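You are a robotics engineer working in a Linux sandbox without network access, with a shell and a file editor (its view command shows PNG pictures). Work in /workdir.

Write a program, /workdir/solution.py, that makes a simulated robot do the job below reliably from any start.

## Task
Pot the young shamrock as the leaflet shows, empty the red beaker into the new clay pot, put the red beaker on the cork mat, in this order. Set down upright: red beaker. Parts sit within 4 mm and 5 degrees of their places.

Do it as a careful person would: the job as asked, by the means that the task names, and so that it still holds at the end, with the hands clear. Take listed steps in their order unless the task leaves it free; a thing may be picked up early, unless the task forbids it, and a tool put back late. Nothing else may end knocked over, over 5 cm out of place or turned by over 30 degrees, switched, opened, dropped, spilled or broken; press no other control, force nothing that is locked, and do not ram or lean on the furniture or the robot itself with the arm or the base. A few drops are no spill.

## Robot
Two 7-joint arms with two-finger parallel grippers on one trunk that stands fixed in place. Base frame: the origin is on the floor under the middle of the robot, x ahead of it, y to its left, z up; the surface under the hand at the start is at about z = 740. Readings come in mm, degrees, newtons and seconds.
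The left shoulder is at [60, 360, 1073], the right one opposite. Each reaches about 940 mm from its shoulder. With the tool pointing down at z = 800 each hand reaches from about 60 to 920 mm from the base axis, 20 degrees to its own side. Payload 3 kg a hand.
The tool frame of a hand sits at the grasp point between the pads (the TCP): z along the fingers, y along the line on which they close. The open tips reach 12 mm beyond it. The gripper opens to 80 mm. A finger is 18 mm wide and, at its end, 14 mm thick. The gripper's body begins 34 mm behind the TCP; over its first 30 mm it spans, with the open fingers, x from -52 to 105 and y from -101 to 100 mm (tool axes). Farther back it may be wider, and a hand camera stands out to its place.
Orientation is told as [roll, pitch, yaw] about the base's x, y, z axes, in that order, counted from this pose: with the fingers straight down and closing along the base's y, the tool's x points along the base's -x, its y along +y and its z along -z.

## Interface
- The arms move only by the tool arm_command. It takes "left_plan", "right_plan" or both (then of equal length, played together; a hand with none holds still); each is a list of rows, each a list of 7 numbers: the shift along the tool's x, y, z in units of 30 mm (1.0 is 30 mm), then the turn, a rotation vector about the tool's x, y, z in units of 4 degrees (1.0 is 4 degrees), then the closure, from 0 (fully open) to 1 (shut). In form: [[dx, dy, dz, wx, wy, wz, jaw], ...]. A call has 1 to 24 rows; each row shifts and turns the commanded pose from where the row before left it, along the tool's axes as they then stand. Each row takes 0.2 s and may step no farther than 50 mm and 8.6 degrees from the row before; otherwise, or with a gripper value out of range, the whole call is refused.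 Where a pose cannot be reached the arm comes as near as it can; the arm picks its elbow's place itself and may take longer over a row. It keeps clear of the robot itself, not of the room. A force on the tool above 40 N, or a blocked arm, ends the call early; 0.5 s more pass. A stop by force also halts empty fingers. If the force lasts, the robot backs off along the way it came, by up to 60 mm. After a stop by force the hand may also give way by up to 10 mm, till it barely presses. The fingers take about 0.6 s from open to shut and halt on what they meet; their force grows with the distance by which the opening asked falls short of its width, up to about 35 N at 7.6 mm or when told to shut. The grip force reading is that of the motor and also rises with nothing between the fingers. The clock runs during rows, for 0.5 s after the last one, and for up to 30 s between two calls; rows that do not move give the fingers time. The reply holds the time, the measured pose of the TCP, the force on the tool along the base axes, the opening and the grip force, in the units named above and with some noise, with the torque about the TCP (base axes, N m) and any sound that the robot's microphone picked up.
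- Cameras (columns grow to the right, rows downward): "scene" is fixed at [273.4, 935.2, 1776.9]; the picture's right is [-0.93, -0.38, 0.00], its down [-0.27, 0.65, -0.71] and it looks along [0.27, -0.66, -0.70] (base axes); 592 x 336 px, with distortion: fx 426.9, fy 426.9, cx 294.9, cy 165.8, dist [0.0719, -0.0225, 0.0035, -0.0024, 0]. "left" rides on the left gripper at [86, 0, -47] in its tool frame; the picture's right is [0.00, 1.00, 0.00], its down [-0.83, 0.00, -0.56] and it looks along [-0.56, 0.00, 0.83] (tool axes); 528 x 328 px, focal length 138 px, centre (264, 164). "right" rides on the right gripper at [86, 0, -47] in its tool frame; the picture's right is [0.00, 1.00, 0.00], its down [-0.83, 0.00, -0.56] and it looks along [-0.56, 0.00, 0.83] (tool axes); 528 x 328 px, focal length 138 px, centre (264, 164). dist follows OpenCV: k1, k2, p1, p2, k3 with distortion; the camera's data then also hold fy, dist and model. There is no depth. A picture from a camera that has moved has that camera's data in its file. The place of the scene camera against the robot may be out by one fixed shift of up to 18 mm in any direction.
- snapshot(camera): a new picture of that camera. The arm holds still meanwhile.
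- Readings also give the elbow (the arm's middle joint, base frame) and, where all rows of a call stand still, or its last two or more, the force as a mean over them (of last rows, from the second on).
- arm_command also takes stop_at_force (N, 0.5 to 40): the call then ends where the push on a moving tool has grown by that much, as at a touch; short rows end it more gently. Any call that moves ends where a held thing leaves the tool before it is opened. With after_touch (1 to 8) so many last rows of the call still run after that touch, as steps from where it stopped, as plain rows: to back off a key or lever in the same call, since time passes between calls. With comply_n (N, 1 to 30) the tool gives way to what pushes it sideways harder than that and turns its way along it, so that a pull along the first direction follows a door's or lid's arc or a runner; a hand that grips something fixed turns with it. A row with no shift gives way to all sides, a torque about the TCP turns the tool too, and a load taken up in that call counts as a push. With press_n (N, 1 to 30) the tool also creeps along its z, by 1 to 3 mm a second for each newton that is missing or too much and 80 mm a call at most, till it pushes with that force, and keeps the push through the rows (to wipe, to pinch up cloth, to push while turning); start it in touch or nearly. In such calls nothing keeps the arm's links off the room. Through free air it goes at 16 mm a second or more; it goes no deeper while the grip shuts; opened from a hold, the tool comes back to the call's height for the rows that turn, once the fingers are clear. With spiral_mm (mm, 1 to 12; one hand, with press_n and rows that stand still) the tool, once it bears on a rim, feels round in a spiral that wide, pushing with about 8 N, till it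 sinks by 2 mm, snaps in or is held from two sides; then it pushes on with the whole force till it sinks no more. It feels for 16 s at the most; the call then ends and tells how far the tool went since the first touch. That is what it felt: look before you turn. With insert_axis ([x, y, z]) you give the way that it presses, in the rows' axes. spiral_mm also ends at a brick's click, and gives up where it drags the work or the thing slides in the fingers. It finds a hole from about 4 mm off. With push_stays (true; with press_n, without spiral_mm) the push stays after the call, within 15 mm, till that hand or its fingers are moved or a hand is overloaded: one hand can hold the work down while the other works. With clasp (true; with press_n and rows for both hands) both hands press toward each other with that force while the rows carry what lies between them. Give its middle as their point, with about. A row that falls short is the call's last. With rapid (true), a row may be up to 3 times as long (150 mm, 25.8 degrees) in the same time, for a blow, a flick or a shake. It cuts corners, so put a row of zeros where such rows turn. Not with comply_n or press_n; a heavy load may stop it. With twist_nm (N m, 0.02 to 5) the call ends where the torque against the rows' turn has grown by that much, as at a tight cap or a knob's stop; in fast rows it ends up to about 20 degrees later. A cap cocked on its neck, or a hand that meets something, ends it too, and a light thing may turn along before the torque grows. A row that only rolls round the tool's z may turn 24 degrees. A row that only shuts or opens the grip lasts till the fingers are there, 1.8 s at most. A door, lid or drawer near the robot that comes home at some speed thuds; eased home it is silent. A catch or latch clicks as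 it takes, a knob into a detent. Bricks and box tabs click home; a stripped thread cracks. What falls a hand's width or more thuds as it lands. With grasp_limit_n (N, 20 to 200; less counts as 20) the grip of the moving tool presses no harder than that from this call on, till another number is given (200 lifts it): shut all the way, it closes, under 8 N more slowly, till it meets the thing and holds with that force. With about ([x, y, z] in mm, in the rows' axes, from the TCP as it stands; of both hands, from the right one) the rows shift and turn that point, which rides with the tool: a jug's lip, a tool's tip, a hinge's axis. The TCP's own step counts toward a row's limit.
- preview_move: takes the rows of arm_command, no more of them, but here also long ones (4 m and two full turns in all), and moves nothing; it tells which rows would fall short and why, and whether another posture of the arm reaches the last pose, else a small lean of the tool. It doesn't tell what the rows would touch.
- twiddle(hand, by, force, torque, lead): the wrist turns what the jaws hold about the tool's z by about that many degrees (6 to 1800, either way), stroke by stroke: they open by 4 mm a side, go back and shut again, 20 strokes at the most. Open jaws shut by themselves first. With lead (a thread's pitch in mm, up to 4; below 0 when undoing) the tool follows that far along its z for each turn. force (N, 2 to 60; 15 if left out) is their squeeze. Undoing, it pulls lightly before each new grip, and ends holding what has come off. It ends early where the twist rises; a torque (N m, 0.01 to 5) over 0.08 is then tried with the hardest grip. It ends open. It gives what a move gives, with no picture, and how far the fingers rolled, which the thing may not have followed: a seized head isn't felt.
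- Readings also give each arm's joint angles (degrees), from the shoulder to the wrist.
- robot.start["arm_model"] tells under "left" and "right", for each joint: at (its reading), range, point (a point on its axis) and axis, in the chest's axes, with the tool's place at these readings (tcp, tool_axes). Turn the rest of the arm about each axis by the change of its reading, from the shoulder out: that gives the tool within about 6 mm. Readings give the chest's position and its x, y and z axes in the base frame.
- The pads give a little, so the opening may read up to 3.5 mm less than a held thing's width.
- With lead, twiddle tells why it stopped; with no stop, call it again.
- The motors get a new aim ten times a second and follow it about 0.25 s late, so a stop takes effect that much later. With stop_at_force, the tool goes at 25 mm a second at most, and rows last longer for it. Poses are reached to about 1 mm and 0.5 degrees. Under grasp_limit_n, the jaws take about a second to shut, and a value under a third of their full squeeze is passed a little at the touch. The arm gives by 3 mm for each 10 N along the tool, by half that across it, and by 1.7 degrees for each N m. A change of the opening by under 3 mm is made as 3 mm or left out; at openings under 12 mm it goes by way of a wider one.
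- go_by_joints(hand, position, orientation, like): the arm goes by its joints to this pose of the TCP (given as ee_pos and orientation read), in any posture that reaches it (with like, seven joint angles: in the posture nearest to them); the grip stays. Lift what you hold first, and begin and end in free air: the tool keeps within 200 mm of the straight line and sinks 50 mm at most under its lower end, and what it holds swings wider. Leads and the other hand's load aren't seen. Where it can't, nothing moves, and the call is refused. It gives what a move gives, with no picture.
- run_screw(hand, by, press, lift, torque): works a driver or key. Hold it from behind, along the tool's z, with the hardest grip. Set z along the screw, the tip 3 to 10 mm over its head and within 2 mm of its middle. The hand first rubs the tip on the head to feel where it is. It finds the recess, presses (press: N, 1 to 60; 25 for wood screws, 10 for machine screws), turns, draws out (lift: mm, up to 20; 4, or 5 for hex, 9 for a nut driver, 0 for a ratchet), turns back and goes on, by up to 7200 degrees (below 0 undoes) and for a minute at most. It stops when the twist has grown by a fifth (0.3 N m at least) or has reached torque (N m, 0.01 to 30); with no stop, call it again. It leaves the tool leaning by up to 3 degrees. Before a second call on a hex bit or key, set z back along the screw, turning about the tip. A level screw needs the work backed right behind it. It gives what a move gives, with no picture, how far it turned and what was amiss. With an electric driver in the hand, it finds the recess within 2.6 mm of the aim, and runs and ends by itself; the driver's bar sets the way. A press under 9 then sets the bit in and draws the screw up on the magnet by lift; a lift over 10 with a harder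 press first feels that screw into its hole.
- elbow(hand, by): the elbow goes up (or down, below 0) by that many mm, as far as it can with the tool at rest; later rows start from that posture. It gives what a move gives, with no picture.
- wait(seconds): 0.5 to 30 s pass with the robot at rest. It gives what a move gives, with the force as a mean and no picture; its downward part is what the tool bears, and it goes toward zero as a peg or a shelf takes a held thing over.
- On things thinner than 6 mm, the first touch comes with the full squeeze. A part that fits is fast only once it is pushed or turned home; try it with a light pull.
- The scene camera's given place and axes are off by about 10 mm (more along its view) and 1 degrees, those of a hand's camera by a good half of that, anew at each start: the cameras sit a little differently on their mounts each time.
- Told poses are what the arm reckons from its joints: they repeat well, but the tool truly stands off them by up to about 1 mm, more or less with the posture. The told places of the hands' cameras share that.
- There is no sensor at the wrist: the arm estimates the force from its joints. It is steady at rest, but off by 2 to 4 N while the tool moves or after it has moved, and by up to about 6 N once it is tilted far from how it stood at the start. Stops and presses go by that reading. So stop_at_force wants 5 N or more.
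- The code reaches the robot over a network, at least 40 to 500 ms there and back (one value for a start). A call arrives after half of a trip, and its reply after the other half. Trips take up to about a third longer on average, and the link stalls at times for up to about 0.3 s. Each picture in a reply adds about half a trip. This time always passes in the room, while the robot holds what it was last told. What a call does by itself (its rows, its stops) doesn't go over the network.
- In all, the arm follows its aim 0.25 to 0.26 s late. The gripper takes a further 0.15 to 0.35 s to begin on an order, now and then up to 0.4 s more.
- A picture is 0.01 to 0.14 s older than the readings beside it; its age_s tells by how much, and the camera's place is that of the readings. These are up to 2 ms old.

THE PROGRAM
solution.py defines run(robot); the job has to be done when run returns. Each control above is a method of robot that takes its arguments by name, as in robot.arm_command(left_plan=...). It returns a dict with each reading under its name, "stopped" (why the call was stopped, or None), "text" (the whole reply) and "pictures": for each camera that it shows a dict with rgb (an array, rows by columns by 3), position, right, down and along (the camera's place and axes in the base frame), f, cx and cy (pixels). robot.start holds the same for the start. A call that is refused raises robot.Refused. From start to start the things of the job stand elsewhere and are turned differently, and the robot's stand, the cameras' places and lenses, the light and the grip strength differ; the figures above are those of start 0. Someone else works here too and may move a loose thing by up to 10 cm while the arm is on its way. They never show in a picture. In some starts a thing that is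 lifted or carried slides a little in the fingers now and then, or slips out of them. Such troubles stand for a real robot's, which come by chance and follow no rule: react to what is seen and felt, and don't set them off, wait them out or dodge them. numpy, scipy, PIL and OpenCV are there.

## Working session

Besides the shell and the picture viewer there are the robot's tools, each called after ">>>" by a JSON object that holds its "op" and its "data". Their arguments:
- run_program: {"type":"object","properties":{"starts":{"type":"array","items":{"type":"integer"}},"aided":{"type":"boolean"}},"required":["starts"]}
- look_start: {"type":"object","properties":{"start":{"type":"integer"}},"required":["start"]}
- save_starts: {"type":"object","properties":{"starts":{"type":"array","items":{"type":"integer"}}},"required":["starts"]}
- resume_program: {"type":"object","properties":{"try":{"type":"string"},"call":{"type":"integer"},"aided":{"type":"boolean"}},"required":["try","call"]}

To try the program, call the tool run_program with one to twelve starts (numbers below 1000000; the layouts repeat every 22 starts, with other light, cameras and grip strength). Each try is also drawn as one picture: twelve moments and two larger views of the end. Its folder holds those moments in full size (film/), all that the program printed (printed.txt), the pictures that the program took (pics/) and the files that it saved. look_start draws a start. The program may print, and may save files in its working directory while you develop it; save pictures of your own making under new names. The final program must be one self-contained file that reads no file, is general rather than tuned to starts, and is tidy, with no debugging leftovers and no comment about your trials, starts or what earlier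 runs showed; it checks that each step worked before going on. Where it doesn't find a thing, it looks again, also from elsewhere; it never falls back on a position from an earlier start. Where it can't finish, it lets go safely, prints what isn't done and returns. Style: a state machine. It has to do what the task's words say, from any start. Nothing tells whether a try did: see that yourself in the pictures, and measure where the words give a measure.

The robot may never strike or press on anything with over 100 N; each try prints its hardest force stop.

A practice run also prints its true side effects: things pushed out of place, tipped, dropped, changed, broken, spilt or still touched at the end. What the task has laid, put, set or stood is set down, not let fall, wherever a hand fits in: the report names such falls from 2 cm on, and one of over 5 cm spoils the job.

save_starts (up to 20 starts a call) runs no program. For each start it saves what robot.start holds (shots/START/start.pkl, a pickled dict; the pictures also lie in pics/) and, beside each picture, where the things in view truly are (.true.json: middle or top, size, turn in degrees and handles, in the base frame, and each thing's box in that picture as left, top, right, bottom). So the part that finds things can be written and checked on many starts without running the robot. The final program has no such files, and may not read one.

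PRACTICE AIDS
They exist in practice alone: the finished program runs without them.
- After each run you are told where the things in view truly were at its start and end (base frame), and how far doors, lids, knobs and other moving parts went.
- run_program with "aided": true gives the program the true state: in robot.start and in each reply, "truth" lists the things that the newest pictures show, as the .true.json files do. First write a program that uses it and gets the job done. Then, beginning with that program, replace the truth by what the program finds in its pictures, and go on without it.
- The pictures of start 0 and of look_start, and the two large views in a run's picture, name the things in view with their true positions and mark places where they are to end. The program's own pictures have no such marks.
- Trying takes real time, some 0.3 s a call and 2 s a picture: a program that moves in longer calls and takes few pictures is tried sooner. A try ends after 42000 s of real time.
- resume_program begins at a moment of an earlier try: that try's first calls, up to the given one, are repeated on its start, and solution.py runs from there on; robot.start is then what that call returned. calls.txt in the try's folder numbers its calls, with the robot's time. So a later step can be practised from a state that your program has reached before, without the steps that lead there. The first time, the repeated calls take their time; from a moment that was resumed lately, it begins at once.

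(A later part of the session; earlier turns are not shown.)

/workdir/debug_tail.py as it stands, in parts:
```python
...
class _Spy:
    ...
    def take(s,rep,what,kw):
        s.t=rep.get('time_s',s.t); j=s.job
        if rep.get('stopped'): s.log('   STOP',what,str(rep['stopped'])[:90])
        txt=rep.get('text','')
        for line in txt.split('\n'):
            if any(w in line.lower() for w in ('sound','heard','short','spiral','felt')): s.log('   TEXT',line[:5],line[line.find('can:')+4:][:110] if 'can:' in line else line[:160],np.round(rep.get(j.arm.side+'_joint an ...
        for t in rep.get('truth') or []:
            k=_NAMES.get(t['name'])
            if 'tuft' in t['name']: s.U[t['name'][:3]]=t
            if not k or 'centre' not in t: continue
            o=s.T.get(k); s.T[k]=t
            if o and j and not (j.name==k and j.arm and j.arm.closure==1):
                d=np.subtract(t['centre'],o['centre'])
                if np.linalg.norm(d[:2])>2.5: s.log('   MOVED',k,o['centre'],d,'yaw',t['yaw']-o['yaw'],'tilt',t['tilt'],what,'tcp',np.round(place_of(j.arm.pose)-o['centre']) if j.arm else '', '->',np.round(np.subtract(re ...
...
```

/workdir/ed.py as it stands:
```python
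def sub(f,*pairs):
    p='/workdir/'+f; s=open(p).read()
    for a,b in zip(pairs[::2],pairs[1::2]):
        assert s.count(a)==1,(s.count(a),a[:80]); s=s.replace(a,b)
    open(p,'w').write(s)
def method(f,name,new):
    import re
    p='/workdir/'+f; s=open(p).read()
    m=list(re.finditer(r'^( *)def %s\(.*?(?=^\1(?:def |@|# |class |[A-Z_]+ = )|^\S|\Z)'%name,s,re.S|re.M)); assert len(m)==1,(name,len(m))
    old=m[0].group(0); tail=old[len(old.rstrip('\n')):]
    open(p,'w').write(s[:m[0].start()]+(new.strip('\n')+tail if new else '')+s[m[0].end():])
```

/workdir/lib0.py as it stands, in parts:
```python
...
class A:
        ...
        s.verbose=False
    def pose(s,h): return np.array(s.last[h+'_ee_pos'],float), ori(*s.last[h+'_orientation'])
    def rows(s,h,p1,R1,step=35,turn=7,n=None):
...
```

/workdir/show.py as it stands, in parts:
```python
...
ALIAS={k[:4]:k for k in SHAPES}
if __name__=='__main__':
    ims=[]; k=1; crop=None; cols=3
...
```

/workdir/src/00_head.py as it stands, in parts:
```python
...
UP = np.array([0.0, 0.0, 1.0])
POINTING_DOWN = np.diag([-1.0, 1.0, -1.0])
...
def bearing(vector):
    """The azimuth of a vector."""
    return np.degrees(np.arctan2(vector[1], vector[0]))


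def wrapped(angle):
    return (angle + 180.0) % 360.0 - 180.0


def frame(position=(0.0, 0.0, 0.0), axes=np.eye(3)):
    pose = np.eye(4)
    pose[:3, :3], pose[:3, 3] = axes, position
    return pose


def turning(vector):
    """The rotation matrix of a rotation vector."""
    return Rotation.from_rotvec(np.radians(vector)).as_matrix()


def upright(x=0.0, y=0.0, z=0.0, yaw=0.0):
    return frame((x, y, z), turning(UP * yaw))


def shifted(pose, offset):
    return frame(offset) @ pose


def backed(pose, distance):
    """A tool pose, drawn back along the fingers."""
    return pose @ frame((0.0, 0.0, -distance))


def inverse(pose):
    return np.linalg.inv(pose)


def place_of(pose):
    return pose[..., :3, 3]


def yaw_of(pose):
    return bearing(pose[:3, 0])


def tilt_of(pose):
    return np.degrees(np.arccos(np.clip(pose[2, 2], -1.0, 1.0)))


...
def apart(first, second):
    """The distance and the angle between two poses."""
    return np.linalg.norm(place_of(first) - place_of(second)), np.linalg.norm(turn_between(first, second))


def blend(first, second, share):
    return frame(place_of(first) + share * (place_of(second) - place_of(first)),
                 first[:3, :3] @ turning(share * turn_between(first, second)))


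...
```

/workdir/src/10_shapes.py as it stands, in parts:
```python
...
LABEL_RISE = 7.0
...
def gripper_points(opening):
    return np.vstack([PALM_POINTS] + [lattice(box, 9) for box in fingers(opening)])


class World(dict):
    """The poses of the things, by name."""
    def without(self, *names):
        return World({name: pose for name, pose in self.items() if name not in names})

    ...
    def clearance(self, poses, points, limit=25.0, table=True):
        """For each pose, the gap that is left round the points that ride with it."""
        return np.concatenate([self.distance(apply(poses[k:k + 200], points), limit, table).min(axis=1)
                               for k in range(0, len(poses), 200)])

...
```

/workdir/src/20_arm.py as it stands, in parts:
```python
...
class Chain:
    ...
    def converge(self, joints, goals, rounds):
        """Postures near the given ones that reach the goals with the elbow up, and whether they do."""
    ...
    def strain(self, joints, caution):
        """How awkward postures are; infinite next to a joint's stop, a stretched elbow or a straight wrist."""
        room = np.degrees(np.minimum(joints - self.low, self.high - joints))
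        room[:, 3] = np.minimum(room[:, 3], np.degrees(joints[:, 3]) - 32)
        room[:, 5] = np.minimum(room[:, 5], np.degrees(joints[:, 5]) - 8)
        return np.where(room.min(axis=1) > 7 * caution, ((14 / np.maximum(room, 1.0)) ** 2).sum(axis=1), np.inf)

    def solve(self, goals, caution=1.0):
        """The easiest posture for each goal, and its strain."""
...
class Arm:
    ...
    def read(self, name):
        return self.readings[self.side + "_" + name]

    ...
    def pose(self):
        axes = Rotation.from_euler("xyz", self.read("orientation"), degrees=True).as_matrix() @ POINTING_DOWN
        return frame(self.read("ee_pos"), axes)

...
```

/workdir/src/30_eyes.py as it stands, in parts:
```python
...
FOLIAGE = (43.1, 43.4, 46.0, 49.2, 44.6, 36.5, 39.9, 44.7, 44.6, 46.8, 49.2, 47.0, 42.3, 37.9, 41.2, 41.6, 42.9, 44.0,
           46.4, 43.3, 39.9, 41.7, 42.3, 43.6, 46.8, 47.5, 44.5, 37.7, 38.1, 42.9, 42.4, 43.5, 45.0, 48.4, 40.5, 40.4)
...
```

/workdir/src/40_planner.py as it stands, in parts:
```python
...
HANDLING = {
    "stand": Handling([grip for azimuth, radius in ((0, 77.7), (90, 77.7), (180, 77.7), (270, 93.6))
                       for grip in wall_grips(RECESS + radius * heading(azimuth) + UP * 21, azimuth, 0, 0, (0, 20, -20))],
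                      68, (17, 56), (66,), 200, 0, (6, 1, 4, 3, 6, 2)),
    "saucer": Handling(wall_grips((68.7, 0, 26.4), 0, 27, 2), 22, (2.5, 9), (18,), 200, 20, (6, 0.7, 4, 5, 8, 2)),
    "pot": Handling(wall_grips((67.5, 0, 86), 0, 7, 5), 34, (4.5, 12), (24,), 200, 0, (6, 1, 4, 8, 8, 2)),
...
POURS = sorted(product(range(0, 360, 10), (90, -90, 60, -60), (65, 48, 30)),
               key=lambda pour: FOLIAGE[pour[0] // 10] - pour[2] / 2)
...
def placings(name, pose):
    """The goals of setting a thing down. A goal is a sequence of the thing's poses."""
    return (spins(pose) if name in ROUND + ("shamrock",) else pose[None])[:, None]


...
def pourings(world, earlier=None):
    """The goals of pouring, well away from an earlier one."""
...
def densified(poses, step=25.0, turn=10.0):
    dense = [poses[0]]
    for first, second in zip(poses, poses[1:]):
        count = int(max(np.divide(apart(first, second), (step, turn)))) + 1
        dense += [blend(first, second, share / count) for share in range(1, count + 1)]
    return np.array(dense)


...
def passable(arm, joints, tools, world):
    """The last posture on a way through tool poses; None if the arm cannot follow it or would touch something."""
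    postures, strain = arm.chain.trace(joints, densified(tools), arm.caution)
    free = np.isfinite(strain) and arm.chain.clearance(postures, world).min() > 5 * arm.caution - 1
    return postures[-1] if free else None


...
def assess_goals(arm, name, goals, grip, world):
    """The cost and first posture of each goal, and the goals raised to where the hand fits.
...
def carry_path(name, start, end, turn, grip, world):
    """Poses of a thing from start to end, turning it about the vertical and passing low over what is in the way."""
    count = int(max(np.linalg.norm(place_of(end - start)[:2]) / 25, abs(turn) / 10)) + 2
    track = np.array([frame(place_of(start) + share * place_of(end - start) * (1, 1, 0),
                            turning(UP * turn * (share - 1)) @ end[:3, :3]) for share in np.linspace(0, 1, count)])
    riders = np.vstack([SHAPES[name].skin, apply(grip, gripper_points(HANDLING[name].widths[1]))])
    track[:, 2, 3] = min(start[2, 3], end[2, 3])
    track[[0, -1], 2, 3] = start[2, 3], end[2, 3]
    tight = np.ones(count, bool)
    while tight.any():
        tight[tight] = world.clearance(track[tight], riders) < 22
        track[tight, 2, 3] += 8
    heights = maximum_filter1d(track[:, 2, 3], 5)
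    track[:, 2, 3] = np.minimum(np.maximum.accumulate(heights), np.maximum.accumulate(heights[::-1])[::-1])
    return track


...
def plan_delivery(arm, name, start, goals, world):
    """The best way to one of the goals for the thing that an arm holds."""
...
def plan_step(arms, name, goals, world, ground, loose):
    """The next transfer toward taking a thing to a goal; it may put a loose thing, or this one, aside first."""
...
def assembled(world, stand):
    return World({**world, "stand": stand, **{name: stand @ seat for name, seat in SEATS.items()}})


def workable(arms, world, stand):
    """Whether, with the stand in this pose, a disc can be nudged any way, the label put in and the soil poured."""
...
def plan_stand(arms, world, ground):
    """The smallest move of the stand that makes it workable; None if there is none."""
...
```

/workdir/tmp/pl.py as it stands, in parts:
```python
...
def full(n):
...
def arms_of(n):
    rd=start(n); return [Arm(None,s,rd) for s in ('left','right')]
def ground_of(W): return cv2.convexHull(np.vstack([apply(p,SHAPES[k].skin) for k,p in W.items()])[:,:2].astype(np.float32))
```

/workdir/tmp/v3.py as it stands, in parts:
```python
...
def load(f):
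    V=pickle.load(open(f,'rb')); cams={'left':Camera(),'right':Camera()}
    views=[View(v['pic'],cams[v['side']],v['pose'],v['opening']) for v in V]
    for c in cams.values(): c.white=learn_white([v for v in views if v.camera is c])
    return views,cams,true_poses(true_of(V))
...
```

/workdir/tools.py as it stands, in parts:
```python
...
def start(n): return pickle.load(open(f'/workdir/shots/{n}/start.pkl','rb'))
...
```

```bash
cd /workdir && cat > /tmp/d1.py <<'EOF'
import sys; sys.path.insert(0,'/workdir'); sys.path.insert(0,'/tmp')
exec(open('/tmp/pl.py').read().split("if __name__")[0])
import pickle,glob
for run,i,n in (('106_start6',45,6),('106_start7',46,7)):
    d=pickle.load(open('/workdir/runs/%s/v%03d.pkl'%(run,i),'rb'))
    arms=arms_of(n); arm=[a for a in arms if a.side==d['side']][0]
    arm.closure=1
    W=World(d['world']); start=d['load']['label']; grip=inverse(start)@d['tool']
    goal=placings('label',shifted(W['block'],UP*LABEL_RISE))
    c,j,g=assess_goals(arm,'label',goal,grip,W)
    print(run,c,np.degrees(j).round(),np.degrees(d['joints']).round(), 'yaw',yaw_of(start),yaw_of(goal[0,0]))
    tools=goal[:,0]@grip
    print(' gap',W.without('label').clearance(np.array([tools[0],backed(tools[0],45)]),gripper_points(68)))
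    print(' solve',arm.chain.solve(np.array([tools[0],backed(tools[0],45)]),0.3))
    w=W.without('label')
    turn=wrapped(yaw_of(goal[0,0])-yaw_of(start))
    for turn in [turn, turn - 360 * np.sign(turn)]:
        path=carry_path('label',start,goal[0,0],turn,grip,w)
        P=densified(np.concatenate([[start],path,goal[0]])@grip)
        J=d['joints'][None]
        for k,p in enumerate(P):
            J,ok=arm.chain.converge(J,p,7)
            s=arm.chain.strain(J,0.3)[0]; cl=arm.chain.clearance(J,w)[0]
            if not ok[0] or not np.isfinite(s) or cl<0.5: print('  turn',turn,k,len(P),ok,s,cl,np.degrees(J[0]).round(),place_of(p).round(),tilt_of(p).round()); break
        else: print('  turn',turn,'ok')
print(np.degrees(arm.chain.low),np.degrees(arm.chain.high))
EOF
cat /tmp/pl.py | head -50; python3 /tmp/d1.py
```

```text
import glob,sys,time,os; sys.path.insert(0,'/workdir')
for m in sorted(glob.glob('/workdir/src/*.py')): exec(open(m).read())
from tools import *
KEY={'drain':'drainage disc','coir':'coir disc','plant':'shamrock'}
def layout(n):
    W=World()
    for k,t in truth(n).items():
        if k in NAMES:
            k=KEY.get(NAMES[k],NAMES[k]); P=upright(t['centre'][0],t['centre'][1],t['foot_top_z'][0],t['yaw'])
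            W[k]=P@frame((0,-96.5,0)) if k=='leaflet' else P
    W['block']=shifted(W['label'],-7*UP)
    return W
import pickle
for f in surveys():
    n=int(f.split('start')[1].split('/')[0])%22
EXTRA={}
if os.path.exists('/workdir/tmp/extra.pkl'): EXTRA=pickle.load(open('/workdir/tmp/extra.pkl','rb'))
else:
    for f in surveys():
        n=int(f.split('start')[1].split('/')[0])%22; T=true_of(pickle.load(open(f,'rb')))
        EXTRA[n]={k:T[k] for k in ('mat','leaflet') if k in T}
    pickle.dump(EXTRA,open('/workdir/tmp/extra.pkl','wb'))
def full(n):
    W=layout(n)
    for k,t in EXTRA.get(n,{}).items():
        P=upright(t['centre'][0],t['centre'][1],740,t['yaw']); W[k]=P@frame((0,-96.5,0)) if k=='leaflet' else P
    W.setdefault('leaflet',upright(max(925,max(p[0,3]+SHAPES[k].radius*.8 for k,p in W.items() if abs(p[1,3])<250)+20),0,740,-90))
    if 'mat' not in W:
        for y in range(-380,-600,-10):
            if W.distance(np.array([[620,y,750.]]),200,table=False)[0]>90: break
        W['mat']=upright(620,y,740,0)
    return W
def arms_of(n):
    rd=start(n); return [Arm(None,s,rd) for s in ('left','right')]
def ground_of(W): return cv2.convexHull(np.vstack([apply(p,SHAPES[k].skin) for k,p in W.items()])[:,:2].astype(np.float32))
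106_start6 [0.98071077] [[ 13.  37.  -0. 105.  -5.  64.  -7.]] [24. 44. -3. 77.  2. 58. 40.] yaw -110.10477650603397 -67.13354410506527
 gap [20.30292596 25.        ]
 solve (array([[ 0.22132699,  0.6495764 , -0.00391748,  1.83774835, -0.08956027,
         1.12482734, -0.12877676],
       [ 0.22754337,  0.62393625, -0.00290364,  1.75620297, -0.0829475 ,
         1.23206106, -0.13332639]]), array([0.19028835, 0.17649425]))
  turn 42.97123240096869 2 19 [ True] inf 25.0 [17. 68.  2. 33.  9. 94. 37.] [764. -94. 909.] 162.0
  turn -317.0287675990313 2 38 [ True] inf 25.0 [17. 68.  2. 33.  9. 94. 37.] [764. -94. 909.] 162.0Traceback (most recent call last):
  File "/tmp/d1.py", line 6, in <module>
    arms=arms_of(n); arm=[a for a in arms if a.side==d['side']][0]
  File "<string>", line 34, in arms_of
TypeError: 'numpy.ndarray' object is not callable
```

```bash
cd /workdir && grep -n "coir" runs/106_start2/log.txt | cut -c1-220 | tail -22; grep -E "STOP" runs/106_start2/log.txt | cut -c1-200; echo; grep -c "left the tool" runs/*/log.txt | grep -v ":0" | tail -40
```

```text
2: 54.9 #26 survey sauce(-0.3,1.0,0.1) pote(0.1,0.6,-0.3) beake(0.4,-0.1,-0.1) stane(1.0,0.0,0.1 y-0) mate(1.1,-0.4,-0.5 y0) shame(0.7,-1.5,0.0 y0) bloce(-0.4,-0.3,0.5) labee(-0.4,-0.3,-0.3 y0) coire(-0.1,1.3,-1.0) draie
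73:229.0 #121 choose == coir disc: coir disc left grip1 cost7  (3s cpu)
74:243.0 #126 confirm v40 coir disc True s1.00/114 e(0.3,0.2,-1.0) 
75:245.0 #128 confirm v41 coir disc True s1.00/131 e(0.6,0.2,-1.0) 
76:247.0 #130 confirm v42 coir disc True s1.00/152 e(0.6,0.2,-1.0) 
82:259.7 #137    MOVED coir disc [807.0, 458.0, 768.0] [-325.  476. -732.] yaw -117.0 tilt 101 arm_command tcp [ -38. -330.  119.] -> [ -38. -330.  119.]
83:261.0 #138    MOVED coir disc [482.0, 934.0, 36.0] [-440. -242.   -9.] yaw 86.0 tilt 95 arm_command tcp [ 287. -806.  851.] -> [ 287. -806.  851.]
84:263.1 #139    MOVED coir disc [42.0, 692.0, 27.0] [ 433. -387.    0.] yaw -35.0 tilt 95 arm_command tcp [ 727. -564.  860.] -> [ 726. -564.  905.]
85:266.4 #140    MOVED coir disc [475.0, 305.0, 27.0] [137. 527.   0.] yaw -79.0 tilt 95 arm_command tcp [ 294. -177.  905.] -> [ 260. -240.  946.]
86:266.4 #141    MOVED coir disc [612.0, 832.0, 27.0] [-12.  14.   0.] yaw -2.0 tilt 95 snapshot tcp [ 123. -767.  946.] -> [-612. -832.  -27.]
87:266.4 #141 watch v44 doubted {'coir disc'} 
89:266.4 #141 examine v44 coir disc False s0.38/82 e(146.2,-742.0,816.6 t0/95) 
90:269.0 #142    MOVED coir disc [600.0, 846.0, 27.0] [-57.  46.   0.] yaw 196.0 tilt 95 arm_command tcp [ 135. -781.  946.] -> [  48. -702. 1050.]
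91:272.7 #145 find v46 coir disc False 0.01 s0.20/105 e(169.2,-836.3,816.6 t0/95) 
92:272.7 #145 find v46 coir disc False 0.00 s0.59/22 e(81.7,-968.8,719.0 t0/95) 
93:310.4 #167 find v56 coir disc False 0.02 s0.39/94 e(80.0,-965.1,719.0 t0/95) 
94:310.4 #167 seek v56 coir disc False e(227.4,-764.3,816.6 t0/95) 
95:314.4 #169 END todo ['coir disc', 'shamrock', 'label', 'soil', 'soil', 'beaker'] [] sauc (0.8,-1.0) z746 tilt0 pot (1.9,-0.1) z752 tilt0 drai (0.8,-1.0) z759 tilt0 coir (-137.4,867.3) z-11 tilt95 sham (-4.4,-199.8) z7
118.9 #64    STOP arm_command stopped in row 14 (left hand): the force on the tool changed by as much as was asked; the 
219.1 #115    STOP arm_command stopped in row 10 (left hand): the force on the tool changed by as much as was asked; the 
258.4 #136    STOP arm_command stopped in row 9 (left hand): the held thing left the tool; the commanded pose is now the 

runs/042_start4/log.txt:1
runs/044_start6/log.txt:1
runs/045_start0/log.txt:2
runs/047_start0/log.txt:2
runs/052_start10/log.txt:1
runs/085_start6/log.txt:1
runs/087_start10/log.txt:2
runs/095_start241/log.txt:2
runs/106_start2/log.txt:1
runs/106_start6/log.txt:1
```

```bash
cd /workdir && sed -n 73,90p runs/106_start2/log.txt | cut -c1-250; for r in 085_start6 087_start10 095_start241 106_start6; do echo == $r; grep -B3 -A3 "left the tool" runs/$r/log.txt | cut -c1-190; done
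```

```text
229.0 #121 choose == coir disc: coir disc left grip1 cost7  (3s cpu)
243.0 #126 confirm v40 coir disc True s1.00/114 e(0.3,0.2,-1.0) 
245.0 #128 confirm v41 coir disc True s1.00/131 e(0.6,0.2,-1.0) 
247.0 #130 confirm v42 coir disc True s1.00/152 e(0.6,0.2,-1.0) 
252.0 #134 weigh_up v43 True o53.3 priore(0.5,0.1,-0.6) s1.00/103 e(0.7,-0.1,-0.2) 
252.0 #134 grasp open 53.3 -> carry intool [ 0.7  0.4 -0.5] 
258.4 #136    STOP arm_command stopped in row 9 (left hand): the held thing left the tool; the commanded pose is now the 
258.4 #136 carry -> recover 
259.7 #137    TEXT heard heard: thud, thud [ 12.  48.   8.  74.  -7.  58. -11.]
259.7 #137    MOVED coir disc [807.0, 458.0, 768.0] [-325.  476. -732.] yaw -117.0 tilt 101 arm_command tcp [ -38. -330.  119.] -> [ -38. -330.  119.]
261.0 #138    MOVED coir disc [482.0, 934.0, 36.0] [-440. -242.   -9.] yaw 86.0 tilt 95 arm_command tcp [ 287. -806.  851.] -> [ 287. -806.  851.]
263.1 #139    MOVED coir disc [42.0, 692.0, 27.0] [ 433. -387.    0.] yaw -35.0 tilt 95 arm_command tcp [ 727. -564.  860.] -> [ 726. -564.  905.]
266.4 #140    MOVED coir disc [475.0, 305.0, 27.0] [137. 527.   0.] yaw -79.0 tilt 95 arm_command tcp [ 294. -177.  905.] -> [ 260. -240.  946.]
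266.4 #141    MOVED coir disc [612.0, 832.0, 27.0] [-12.  14.   0.] yaw -2.0 tilt 95 snapshot tcp [ 123. -767.  946.] -> [-612. -832.  -27.]
266.4 #141 watch v44 doubted {'coir disc'} 
266.4 #141 confirm v44 stand True s0.99/141 e(2.0,-0.8,0.1 y-1) 
266.4 #141 examine v44 coir disc False s0.38/82 e(146.2,-742.0,816.6 t0/95) 
269.0 #142    MOVED coir disc [600.0, 846.0, 27.0] [-57.  46.   0.] yaw 196.0 tilt 95 arm_command tcp [ 135. -781.  946.] -> [  48. -702. 1050.]
== 085_start6
239.9 #136 confirm v42 coir disc True s1.00/146 e(-0.3,-0.4,-1.0) 
244.3 #140 weigh_up v43 True o53.7 priore(-0.1,-0.1,-0.4) s0.99/101 e(-0.1,-0.6,0.3) 
244.3 #140 grasp open 53.7 -> carry intool [-0.7  0.3 -0.6] 
247.1 #141    STOP arm_command stopped in row 10 (left hand): the held thing left the tool; the commanded pose is now the
247.1 #141 carry -> recover 
258.8 #148 find v45 coir disc True 0.71 s1.00/105 e(-1.0,0.5,-1.0) 
258.8 #148 seek v45 coir disc True e(-1.0,0.5,-1.0) 
== 087_start10
103.4 #42 confirm v17 saucer True s0.97/206 e(1.7,-0.3,-0.9) 
109.8 #46 weigh_up v18 True o5.9 priore(0.6,-1.6,3.5 t0/3) s0.98/186 e(1.4,0.6,0.6 t3/3) 
109.8 #46 grasp open 5.9 -> carry intool [-2.2  2.8  2.4] 
113.2 #47    STOP arm_command stopped in row 7 (right hand): the held thing left the tool; the commanded pose is now the
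113.2 #47 carry -> recover 
123.1 #53 find v20 saucer True 0.91 s1.00/268 e(0.1,-0.5,-0.9) 
123.1 #53 seek v20 saucer True e(0.1,-0.5,-0.9) 
--
488.3 #200 confirm v62 shamrock True s0.89/66 e(0.4,-1.1,0.0 y-0) 
495.6 #204 weigh_up v63 True o35.0 priore(-0.8,-1.3,0.3 y3 t0/1) s0.98/66 e(0.1,-0.3,0.5 y3 t0/1) 
495.6 #204 grasp open 35.0 -> carry intool [-0.2  0.8  0.4] 
498.6 #205    STOP arm_command stopped in row 5 (right hand): the held thing left the tool; the commanded pose is now the
498.6 #205 carry -> recover 
510.7 #212 find v65 shamrock True 0.52 s0.65/51 e(-7.2,-1.2,0.0 y-143) 
515.0 #214 watch v66 doubted {'shamrock'} 
== 095_start241
 81.2 #38 confirm v14 saucer True s0.80/213 e(0.8,0.1,0.1) 
 85.8 #42 weigh_up v15 True o5.7 priore(-3.2,1.7,14.4 t1/6) s0.81/194 e(-4.4,0.8,3.9 t8/6) 
 85.8 #42 grasp open 5.7 -> carry intool [ 1.3  4.7 17. ] 
 87.9 #43    STOP arm_command stopped in row 6 (right hand): the held thing left the tool; the commanded pose is now the
 87.9 #43 carry -> recover 
 97.2 #49 find v17 saucer True 0.91 s1.00/259 e(0.6,-0.2,-0.9) 
 97.2 #49 seek v17 saucer True e(0.6,-0.2,-0.9) 
--
191.1 #100 confirm v33 drainage disc True s0.53/3600 e(1.5,4.9,-0.5) 
196.3 #104 weigh_up v34 True o53.3 priore(-1.4,-0.6,-0.6) s1.00/99 e(-1.3,-0.5,0.2) 
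196.3 #104 grasp open 53.3 -> carry intool [-0.6 -0.3  0. ] 
198.7 #105    STOP arm_command stopped in row 5 (right hand): the held thing left the tool; the commanded pose is now the
198.7 #105 carry -> recover 
210.0 #112 find v36 drainage disc True 0.91 s0.92/230400 e(-0.7,-0.1,-0.5) 
210.0 #112 seek v36 drainage disc True e(-0.7,-0.1,-0.5) 
== 106_start6
 60.5 #32 confirm v14 stand True s0.94/166 e(0.2,-1.6,0.1 y-0) 
 64.8 #36 weigh_up v15 True o20.4 priore(0.7,-2.0,0.6 y-0 t0/1) s0.96/150 e(0.6,-1.7,0.5 y-0 t1/1) 
 64.8 #36 grasp open 20.4 -> carry intool [-1.3  0.5  0.4] 
 65.9 #37    STOP arm_command stopped in row 3 (right hand): the held thing left the tool; the commanded pose is now the
 65.9 #37 carry -> recover 
 72.2 #41 seek v16 stand True e(0.1,-0.9,0.1 y-0) 
 72.2 #41 judge stand TRUEMISS (0.0,0.0) z740 tilt0 todo 9  
```

```bash
cd /workdir && python3 - <<'EOF'
import sys; sys.path.insert(0,'/workdir')
from ed import *
sub('src/40_planner.py','''    track = np.array([frame(place_of(start) + share * place_of(end - start) * (1, 1, 0),
                            turning(UP * turn * (share - 1)) @ end[:3, :3]) for share in np.linspace(0, 1, count)])
''','''    turned = frame(place_of(start), turning(UP * turn) @ start[:3, :3])
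    track = np.array([blend(turned, end, share) for share in np.linspace(0, 1, count)])
    track[:, :3, :3] = turning(np.linspace(-turn, 0, count)[:, None] * UP) @ track[:, :3, :3]
''')
EOF
sed -i 's/start=d\[/st=d[/; s/inverse(start)/inverse(st)/; s/yaw_of(start)/yaw_of(st)/g; s/,start,goal/,st,goal/; s/\[\[start\]/[[st]/' /tmp/d1.py; python3 /tmp/d1.py; cat /tmp/ps.py; cat /tmp/rw.py
```

```text
106_start6 [0.98071077] [[ 13.  37.  -0. 105.  -5.  64.  -7.]] [24. 44. -3. 77.  2. 58. 40.] yaw -110.10477650603397 -67.13354410506527
 gap [20.30292596 25.        ]
 solve (array([[ 0.22132699,  0.6495764 , -0.00391748,  1.83774835, -0.08956027,
         1.12482734, -0.12877676],
       [ 0.22754337,  0.62393625, -0.00290364,  1.75620297, -0.0829475 ,
         1.23206106, -0.13332639]]), array([0.19028835, 0.17649425]))
  turn 42.97123240096869 ok
  turn -317.0287675990313 10 36 [ True] inf 25.0 [ 21.  35.  -3.  93.  10.  48. 121.] [ 724. -127.  914.] 173.0
106_start7 [2.04978231] [[ 30.  47.   9.  97. -31.  22.  41.]] [   8.   58.   27.   63.  -31.   55. -150.] yaw 82.1782000717722 -112.22042102304857
 gap [19.60087671 25.        ]
 solve (array([[ 0.53136879,  0.8205229 ,  0.15830854,  1.68939334, -0.54458662,
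         0.37751762,  0.7179385 ],
       [ 0.55385633,  0.69485423,  0.14246382,  1.78667321, -0.47040933,
         0.39656111,  0.67423625]]), array([1.23680315, 1.05999422]))
  turn 165.60137890517922 ok
  turn -194.39862109482078 6 26 [ True] inf 25.0 [  23.   52.    5.   64.   -2.   62. -209.] [756.  11. 912.] 177.0
[-164.  -99. -164.    6. -164.  -33. -209.] [164.  99. 164. 174. 164. 179. 119.]
exec(open('/tmp/pl.py').read())
for n in map(int,sys.argv[1:]):
    W=full(n); arms=arms_of(n); G=ground_of(W); t0=time.time(); s='%d '%n
    if not workable(arms,W,W['stand']):
        T=plan_stand(arms,W,G)
        if T: g=T.goals[0,0]; s+='STAND %s %.0fmm %.0fdeg cost %.0f '%(T.arm.side[0],*apart(g,W['stand']),T.cost); W['stand']=g
        else: s+='STAND NONE '
    p=place_of(W['stand']@SEATS['pot'])
    print(s,[round(np.linalg.norm((p-a.chain.shoulder)[:2])) for a in arms],'%.0fs'%(time.time()-t0),flush=True)
# real worlds at the first soil plan: rw(run) -> arms, world
exec(open('/tmp/pl.py').read())
import re
def rw(run):
    L=open('/workdir/runs/%s/log.txt'%run).read(); i=L.index('choose == soil'); v=int(re.findall(r' v(\d+) ',L[:i])[-1])
    d=pickle.load(open('/workdir/runs/%s/v%03d.pkl'%(run,v),'rb')); n=int(run.split('start')[1])%22
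    return arms_of(n),World(d['world'])
RUNS=['095_start220','095_start221','081_start2','095_start223','081_start4','081_start5','085_start6','085_start7','087_start8','085_start9','087_start10','085_start11','087_start12','087_start13','087_start14','087_start15','095_start236','068_start17','068_start18','095_start239','068_start20','095_start241']
```

```bash
cd /workdir && cat > /tmp/tp.py <<'EOF'
exec(open('/tmp/pl.py').read())
rng=np.random.default_rng(1)
for n in map(int,sys.argv[1:]):
    W=full(n); arms=arms_of(n); G=ground_of(W); t0=time.time(); s='%d '%n
    if not workable(arms,W,W['stand']):
        T=plan_stand(arms,W,G)
        if T: g=T.goals[0,0]; s+='STAND %s %.0fmm %.0fdeg '%(T.arm.side[0],*apart(g,W['stand'])); W['stand']=g
        else: s+='STAND NONE '
    W=assembled(W,W['stand']); W['shamrock']=W['shamrock']@upright(yaw=rng.uniform(0,360))
    goals=pourings(W); t0=time.time()
    T=plan_step(arms,'beaker',goals,W,G,['beaker'])
    if T.goals is not goals:
        s+='ASIDE '; W['beaker']=T.goals[0,0]; T=plan_step(arms,'beaker',goals,W,G,['beaker'])
    arm=T.arm; rd=arm.readings
    def put(pose,joints):
        rd[arm.side+'_ee_pos']=place_of(pose).tolist(); rd[arm.side+'_orientation']=Rotation.from_matrix(pose[:3,:3]@POINTING_DOWN).as_euler('xyz',degrees=True).tolist(); rd[arm.side+'_joint angles']=np.degrees(joints).tolist()
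    put(T.start@T.grip,T.joints); arm.closure=1; st=T.start; prev=[]
    for k in range(2):
        gs=pourings(W,*prev[-1:]); D=plan_delivery(arm,'beaker',st,gs,W)
        if not D: s+=' | NONE'; break
        i=np.abs(goals-D.goal).sum(axis=(1,2,3)).argmin()
        J=passable(arm,arm.joints,np.concatenate([[st],D.path,D.goal[:1]])@T.grip,W.without('beaker'))
        c=assess_goals(arm,'beaker',gs,T.grip,W)[0]
        s+=' | %s fol %.0f n%d'%(POURS[i],FOLIAGE[POURS[i][0]//10],np.isfinite(c).sum())
        st=D.goal[0]; put(st@T.grip,J); prev.append(D.goal)
    D=plan_delivery(arm,'beaker',st,placings('beaker',shifted(W['mat'],UP*5)),W)
    print(s,arm.side,'mat',bool(D),'%.0fs'%(time.time()-t0),flush=True); arm.closure=0
EOF
(python3 /tmp/tp.py 0 1 2 3 4 5 6 7 8 9 10 > tmp/tp1.txt 2>&1 &) ; timeout 570 python3 /tmp/tp.py 11 12 13 14 15 16 17 18 19 20 21 > tmp/tp2.txt 2>&1; cat tmp/tp1.txt tmp/tp2.txt
```

```text
0  | (260, -60, 30) fol 44 n29 | NONE right mat True 13s
1 STAND r 30mm 0deg  | (80, -90, 30) fol 45 n31 | NONE right mat True 14s
2  | (210, -60, 65) fol 42 n22 | NONE right mat True 9s
3  | (80, -90, 30) fol 45 n31 | NONE right mat True 14s
4  | (310, -60, 48) fol 44 n45 | NONE right mat True 18s
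5 STAND r 30mm 0deg  | (210, -60, 65) fol 42 n27 | (20, 60, 30) fol 46 n2 right mat True 12s
6 STAND r 0mm 13deg  | (140, -60, 65) fol 41 n46 | (290, 60, 48) fol 43 n8 right mat True 20s
7 STAND r 30mm 0deg  | (210, -60, 65) fol 42 n25 | (20, 60, 30) fol 46 n2 right mat True 11s
8  | (270, -60, 65) fol 38 n79 | NONE right mat True 31s
9  | (20, -60, 65) fol 46 n78 | NONE right mat True 31s
11 STAND r 30mm 0deg  | (160, -60, 65) fol 43 n31 | (320, 60, 30) fol 45 n4 right mat True 14s
12 STAND l 44mm 13deg  | (230, -60, 65) fol 44 n51 | (20, 60, 48) fol 46 n9 right mat True 21s
13  | (280, -60, 65) fol 38 n34 | (90, 60, 30) fol 47 n4 right mat True 15s
14  | (70, -90, 30) fol 45 n33 | NONE right mat True 14s
15 STAND r 30mm 0deg  | (270, -60, 65) fol 38 n32 | (60, 60, 30) fol 40 n4 right mat True 14s
16  | (280, -60, 30) fol 38 n36 | NONE right mat True 15s
17  | (50, -60, 65) fol 36 n29 | (230, 60, 30) fol 44 n3 right mat True 16s
18  | (220, -60, 65) fol 42 n39 | (40, 60, 30) fol 45 n7 right mat True 16s
19  | (80, -60, 65) fol 45 n25 | (250, 60, 30) fol 48 n1 right mat True 15s
20 STAND l 44mm 26deg  | (130, -60, 65) fol 38 n37 | (290, 60, 30) fol 43 n5 right mat True 21s
21  | (160, -60, 30) fol 43 n36 | NONE right mat True 16s
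```

```bash
cd /workdir && cat tmp/tp1.txt | tail -2; cat > /tmp/tq.py <<'EOF'
exec(open('/tmp/pl.py').read())
import os
def worldof(n):
    f='/workdir/tmp/asm%d.pkl'%n
    if os.path.exists(f): return World(pickle.load(open(f,'rb')))
    W=full(n); arms=arms_of(n); G=ground_of(W)
    if not workable(arms,W,W['stand']):
        T=plan_stand(arms,W,G)
        if T: W['stand']=T.goals[0,0]
    W=assembled(W,W['stand']); pickle.dump(dict(W),open(f,'wb')); return W
def spans(a):
    a=sorted(a); out=[]
    for x in a:
        if out and x-out[-1][1]<=10.5: out[-1][1]=x
        else: out.append([x,x])
    return ','.join('%d..%d'%tuple(o) for o in out)
if __name__=='__main__':
  for n in map(int,sys.argv[1:]):
    W=worldof(n); arms=arms_of(n); W['shamrock']=upright(*place_of(W['shamrock']),0)
    goals=pourings(W); grip=HANDLING['beaker'].grips[0].tool
    print(n,'pot',place_of(W['pot']).round(),'label az %.0f'%bearing(place_of(W['label']-W['pot'])))
    for arm in arms:
        arm.closure=1
        c=assess_goals(arm,'beaker',goals,grip,W)[0]
        for side in (-90,-60,60,90):
            s=' | '.join('%d: %s'%(sw,spans([wrapped(p[0]) for p,x in zip(POURS,c) if np.isfinite(x) and p[1:]==(side,sw)])) for sw in (65,30))
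            if len(s)>12: print('   ',arm.side[0],side,s,flush=True)
EOF
(python3 /tmp/tq.py 0 2 8 > tmp/tp1.txt 2>&1 &) ; timeout 570 python3 /tmp/tq.py 3 14 16 21 > tmp/tp2.txt 2>&1; cat tmp/tp1.txt tmp/tp2.txt
```

```text
9  | (20, -60, 65) fol 46 n78 | NONE right mat True 31s
10  | (150, -60, 65) fol 42 n28 | (320, 60, 30) fol 45 n2 right mat True 14s
0 pot [814. -67. 752.] label az 160
    l 60 65: 80..90 | 30: 90..120
    l 90 65: 90..90 | 30: 90..120
    r -90 65: -110..-100 | 30: -140..-100,-40..-40
    r -60 65: -110..-80 | 30: -140..-100,-30..-30
    r 60 65:  | 30: 70..70
    r 90 65:  | 30: 80..80
2 pot [785.  48. 752.] label az -83
    l -90 65:  | 30: -80..-80
    l -60 65:  | 30: -80..-70
    l 60 65: 80..110 | 30: 20..30,100..140
    l 90 65: 100..110 | 30: 30..40,100..150
    r -90 65: -100..-100 | 30: -130..-100
    r -60 65: -90..-80 | 30: -130..-90
8 pot [660. -74. 752.] label az 178
    l -90 65:  | 30: -100..-80
    l -60 65: -60..-60 | 30: -90..-70
    l 60 65: 70..100 | 30: 0..20,80..140
    l 90 65: 90..110 | 30: 10..20,90..140
    r -90 65: -130..-100,0..0 | 30: -170..-100,-40..0
    r -60 65: -130..-80,10..30 | 30: -160..-90,-30..10
    r 60 65: 30..50 | 30: 50..80
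    r 90 65: 50..50 | 30: 50..90
3 pot [757.  20. 752.] label az -179
    l -90 65:  | 30: -90..-80
    l -60 65:  | 30: -80..-70
    l 60 65: 80..110 | 30: 20..30,90..140
    l 90 65: 100..110 | 30: 30..30,100..150
    r -90 65: -100..-100 | 30: -140..-100,-30..-30
    r -60 65: -100..-70 | 30: -130..-90,-20..-20
    r 60 65:  | 30: 70..80
    r 90 65:  | 30: 90..90
14 pot [782. -46. 752.] label az -174
    l 60 65: 80..90 | 30: 90..130
    l 90 65: 100..100 | 30: 100..130
    r -90 65: -110..-100 | 30: -150..-100,-40..-30
    r -60 65: -110..-80 | 30: -140..-100,-30..-20
    r 60 65:  | 30: 70..80
    r 90 65:  | 30: 80..80
16 pot [ 804. -124.  752.] label az 174
    l 60 65: 80..80 | 30: 80..110
    l 90 65:  | 30: 90..120
    r -90 65: -120..-110 | 30: -150..-110,-40..-40
    r -60 65: -110..-90 | 30: -150..-100,-30..-30
    r 60 65:  | 30: 60..70
    r 90 65:  | 30: 70..80
21 pot [780. -71. 752.] label az -179
    l 60 65: 80..90 | 30: 90..120
    l 90 65: 90..90 | 30: 90..130
    r -90 65: -110..-100 | 30: -150..-100,-40..-30
    r -60 65: -110..-80 | 30: -140..-100,-30..-20
    r 60 65:  | 30: 60..70
    r 90 65:  | 30: 70..80
```

```bash
cd /workdir && cat > /tmp/tp.py <<'EOF'
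exec(open('/tmp/tq.py').read().split("if __name__")[0])
rng=np.random.default_rng(int(os.environ.get('SEED',1)))
for n in map(int,sys.argv[1:]):
    W=worldof(n); arms=arms_of(n); G=ground_of(W); s='%d '%n
    yaw=rng.uniform(0,360); W['shamrock']=upright(*place_of(W['shamrock']),yaw)
    goals=pourings(W); t0=time.time()
    T=plan_step(arms,'beaker',goals,W,G,['beaker'])
    if T.goals is not goals:
        s+='ASIDE '; W['beaker']=T.goals[0,0]; T=plan_step(arms,'beaker',goals,W,G,['beaker'])
    arm=T.arm; rd=arm.readings; s+='c%.0f'%T.cost
    def put(pose,joints):
        rd[arm.side+'_ee_pos']=place_of(pose).tolist(); rd[arm.side+'_orientation']=Rotation.from_matrix(pose[:3,:3]@POINTING_DOWN).as_euler('xyz',degrees=True).tolist(); rd[arm.side+'_joint angles']=np.degrees(joints).tolist()
    put(T.start@T.grip,T.joints); arm.closure=1; st=T.start; prev=[]
    def desc(g):
        i=np.abs(goals-g).sum(axis=(1,2,3)).argmin(); e,side,sw=POURS[i]; a=wrapped(e+yaw)
        return '%d/%d %d>%d f%.0f'%(side,sw,a+np.sign(side)*sw,a,FOLIAGE[e//10])
    for k in range(2):
        gs=pourings(W,*prev[-1:]); D=plan_delivery(arm,'beaker',st,gs,W)
        c=assess_goals(arm,'beaker',gs,T.grip,W)[0]
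        if not D: s+=' | NONE '+str([desc(g) for g in gs[np.isfinite(c)]][:6]); break
        J=passable(arm,arm.joints,np.concatenate([[st],D.path,D.goal[:1]])@T.grip,W.without('beaker'))
        s+=' | %s n%d'%(desc(D.goal),np.isfinite(c).sum())
        st=D.goal[0]; put(st@T.grip,J); prev.append(D.goal)
    D=plan_delivery(arm,'beaker',st,placings('beaker',shifted(W['mat'],UP*5)),W)
    print(s,arm.side,'mat',bool(D),'%.0fs'%(time.time()-t0),flush=True); arm.closure=0
EOF
(python3 /tmp/tp.py 0 2 8 > tmp/tp1.txt 2>&1 &) ; timeout 570 python3 /tmp/tp.py 3 14 16 21 > tmp/tp2.txt 2>&1; cat tmp/tp1.txt tmp/tp2.txt
```

```text
0 c11 | -60/30 -55>-25 f42 n29 | NONE ['90/30 114>84 f44', '-90/30 -175>-145 f49'] right mat True 14s
2 c6 | -60/65 -152>-87 f43 n22 | 90/30 122>92 f47 n1 right mat True 11s
8 c6 | -60/65 -53>11 f45 n78 | NONE ['-90/65 -173>-108 f40', '-60/65 -173>-108 f40', '-90/65 -183>-118 f43', '-60/65 -183>-118 f43', '-90/65 -193>-128 f46', '-60/65 -193>-128 f46'] right mat True 35s
3 c10 | -90/30 -55>-25 f42 n33 | NONE ['90/30 114>84 f44', '60/30 114>84 f44'] right mat True 15s
14 c10 | -60/30 -57>-27 f40 n34 | NONE ['-90/30 -177>-147 f44', '90/30 112>82 f49'] right mat True 16s
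16 c9 | -90/30 -68>-38 f38 n34 | NONE ['90/30 101>71 f46', '60/30 101>71 f46', '90/30 111>81 f49'] right mat True 15s
21 c10 | -90/30 -58>-28 f40 n36 | NONE ['-90/30 -178>-148 f44', '-60/30 -178>-148 f44', '90/30 111>81 f49'] right mat True 15s
```

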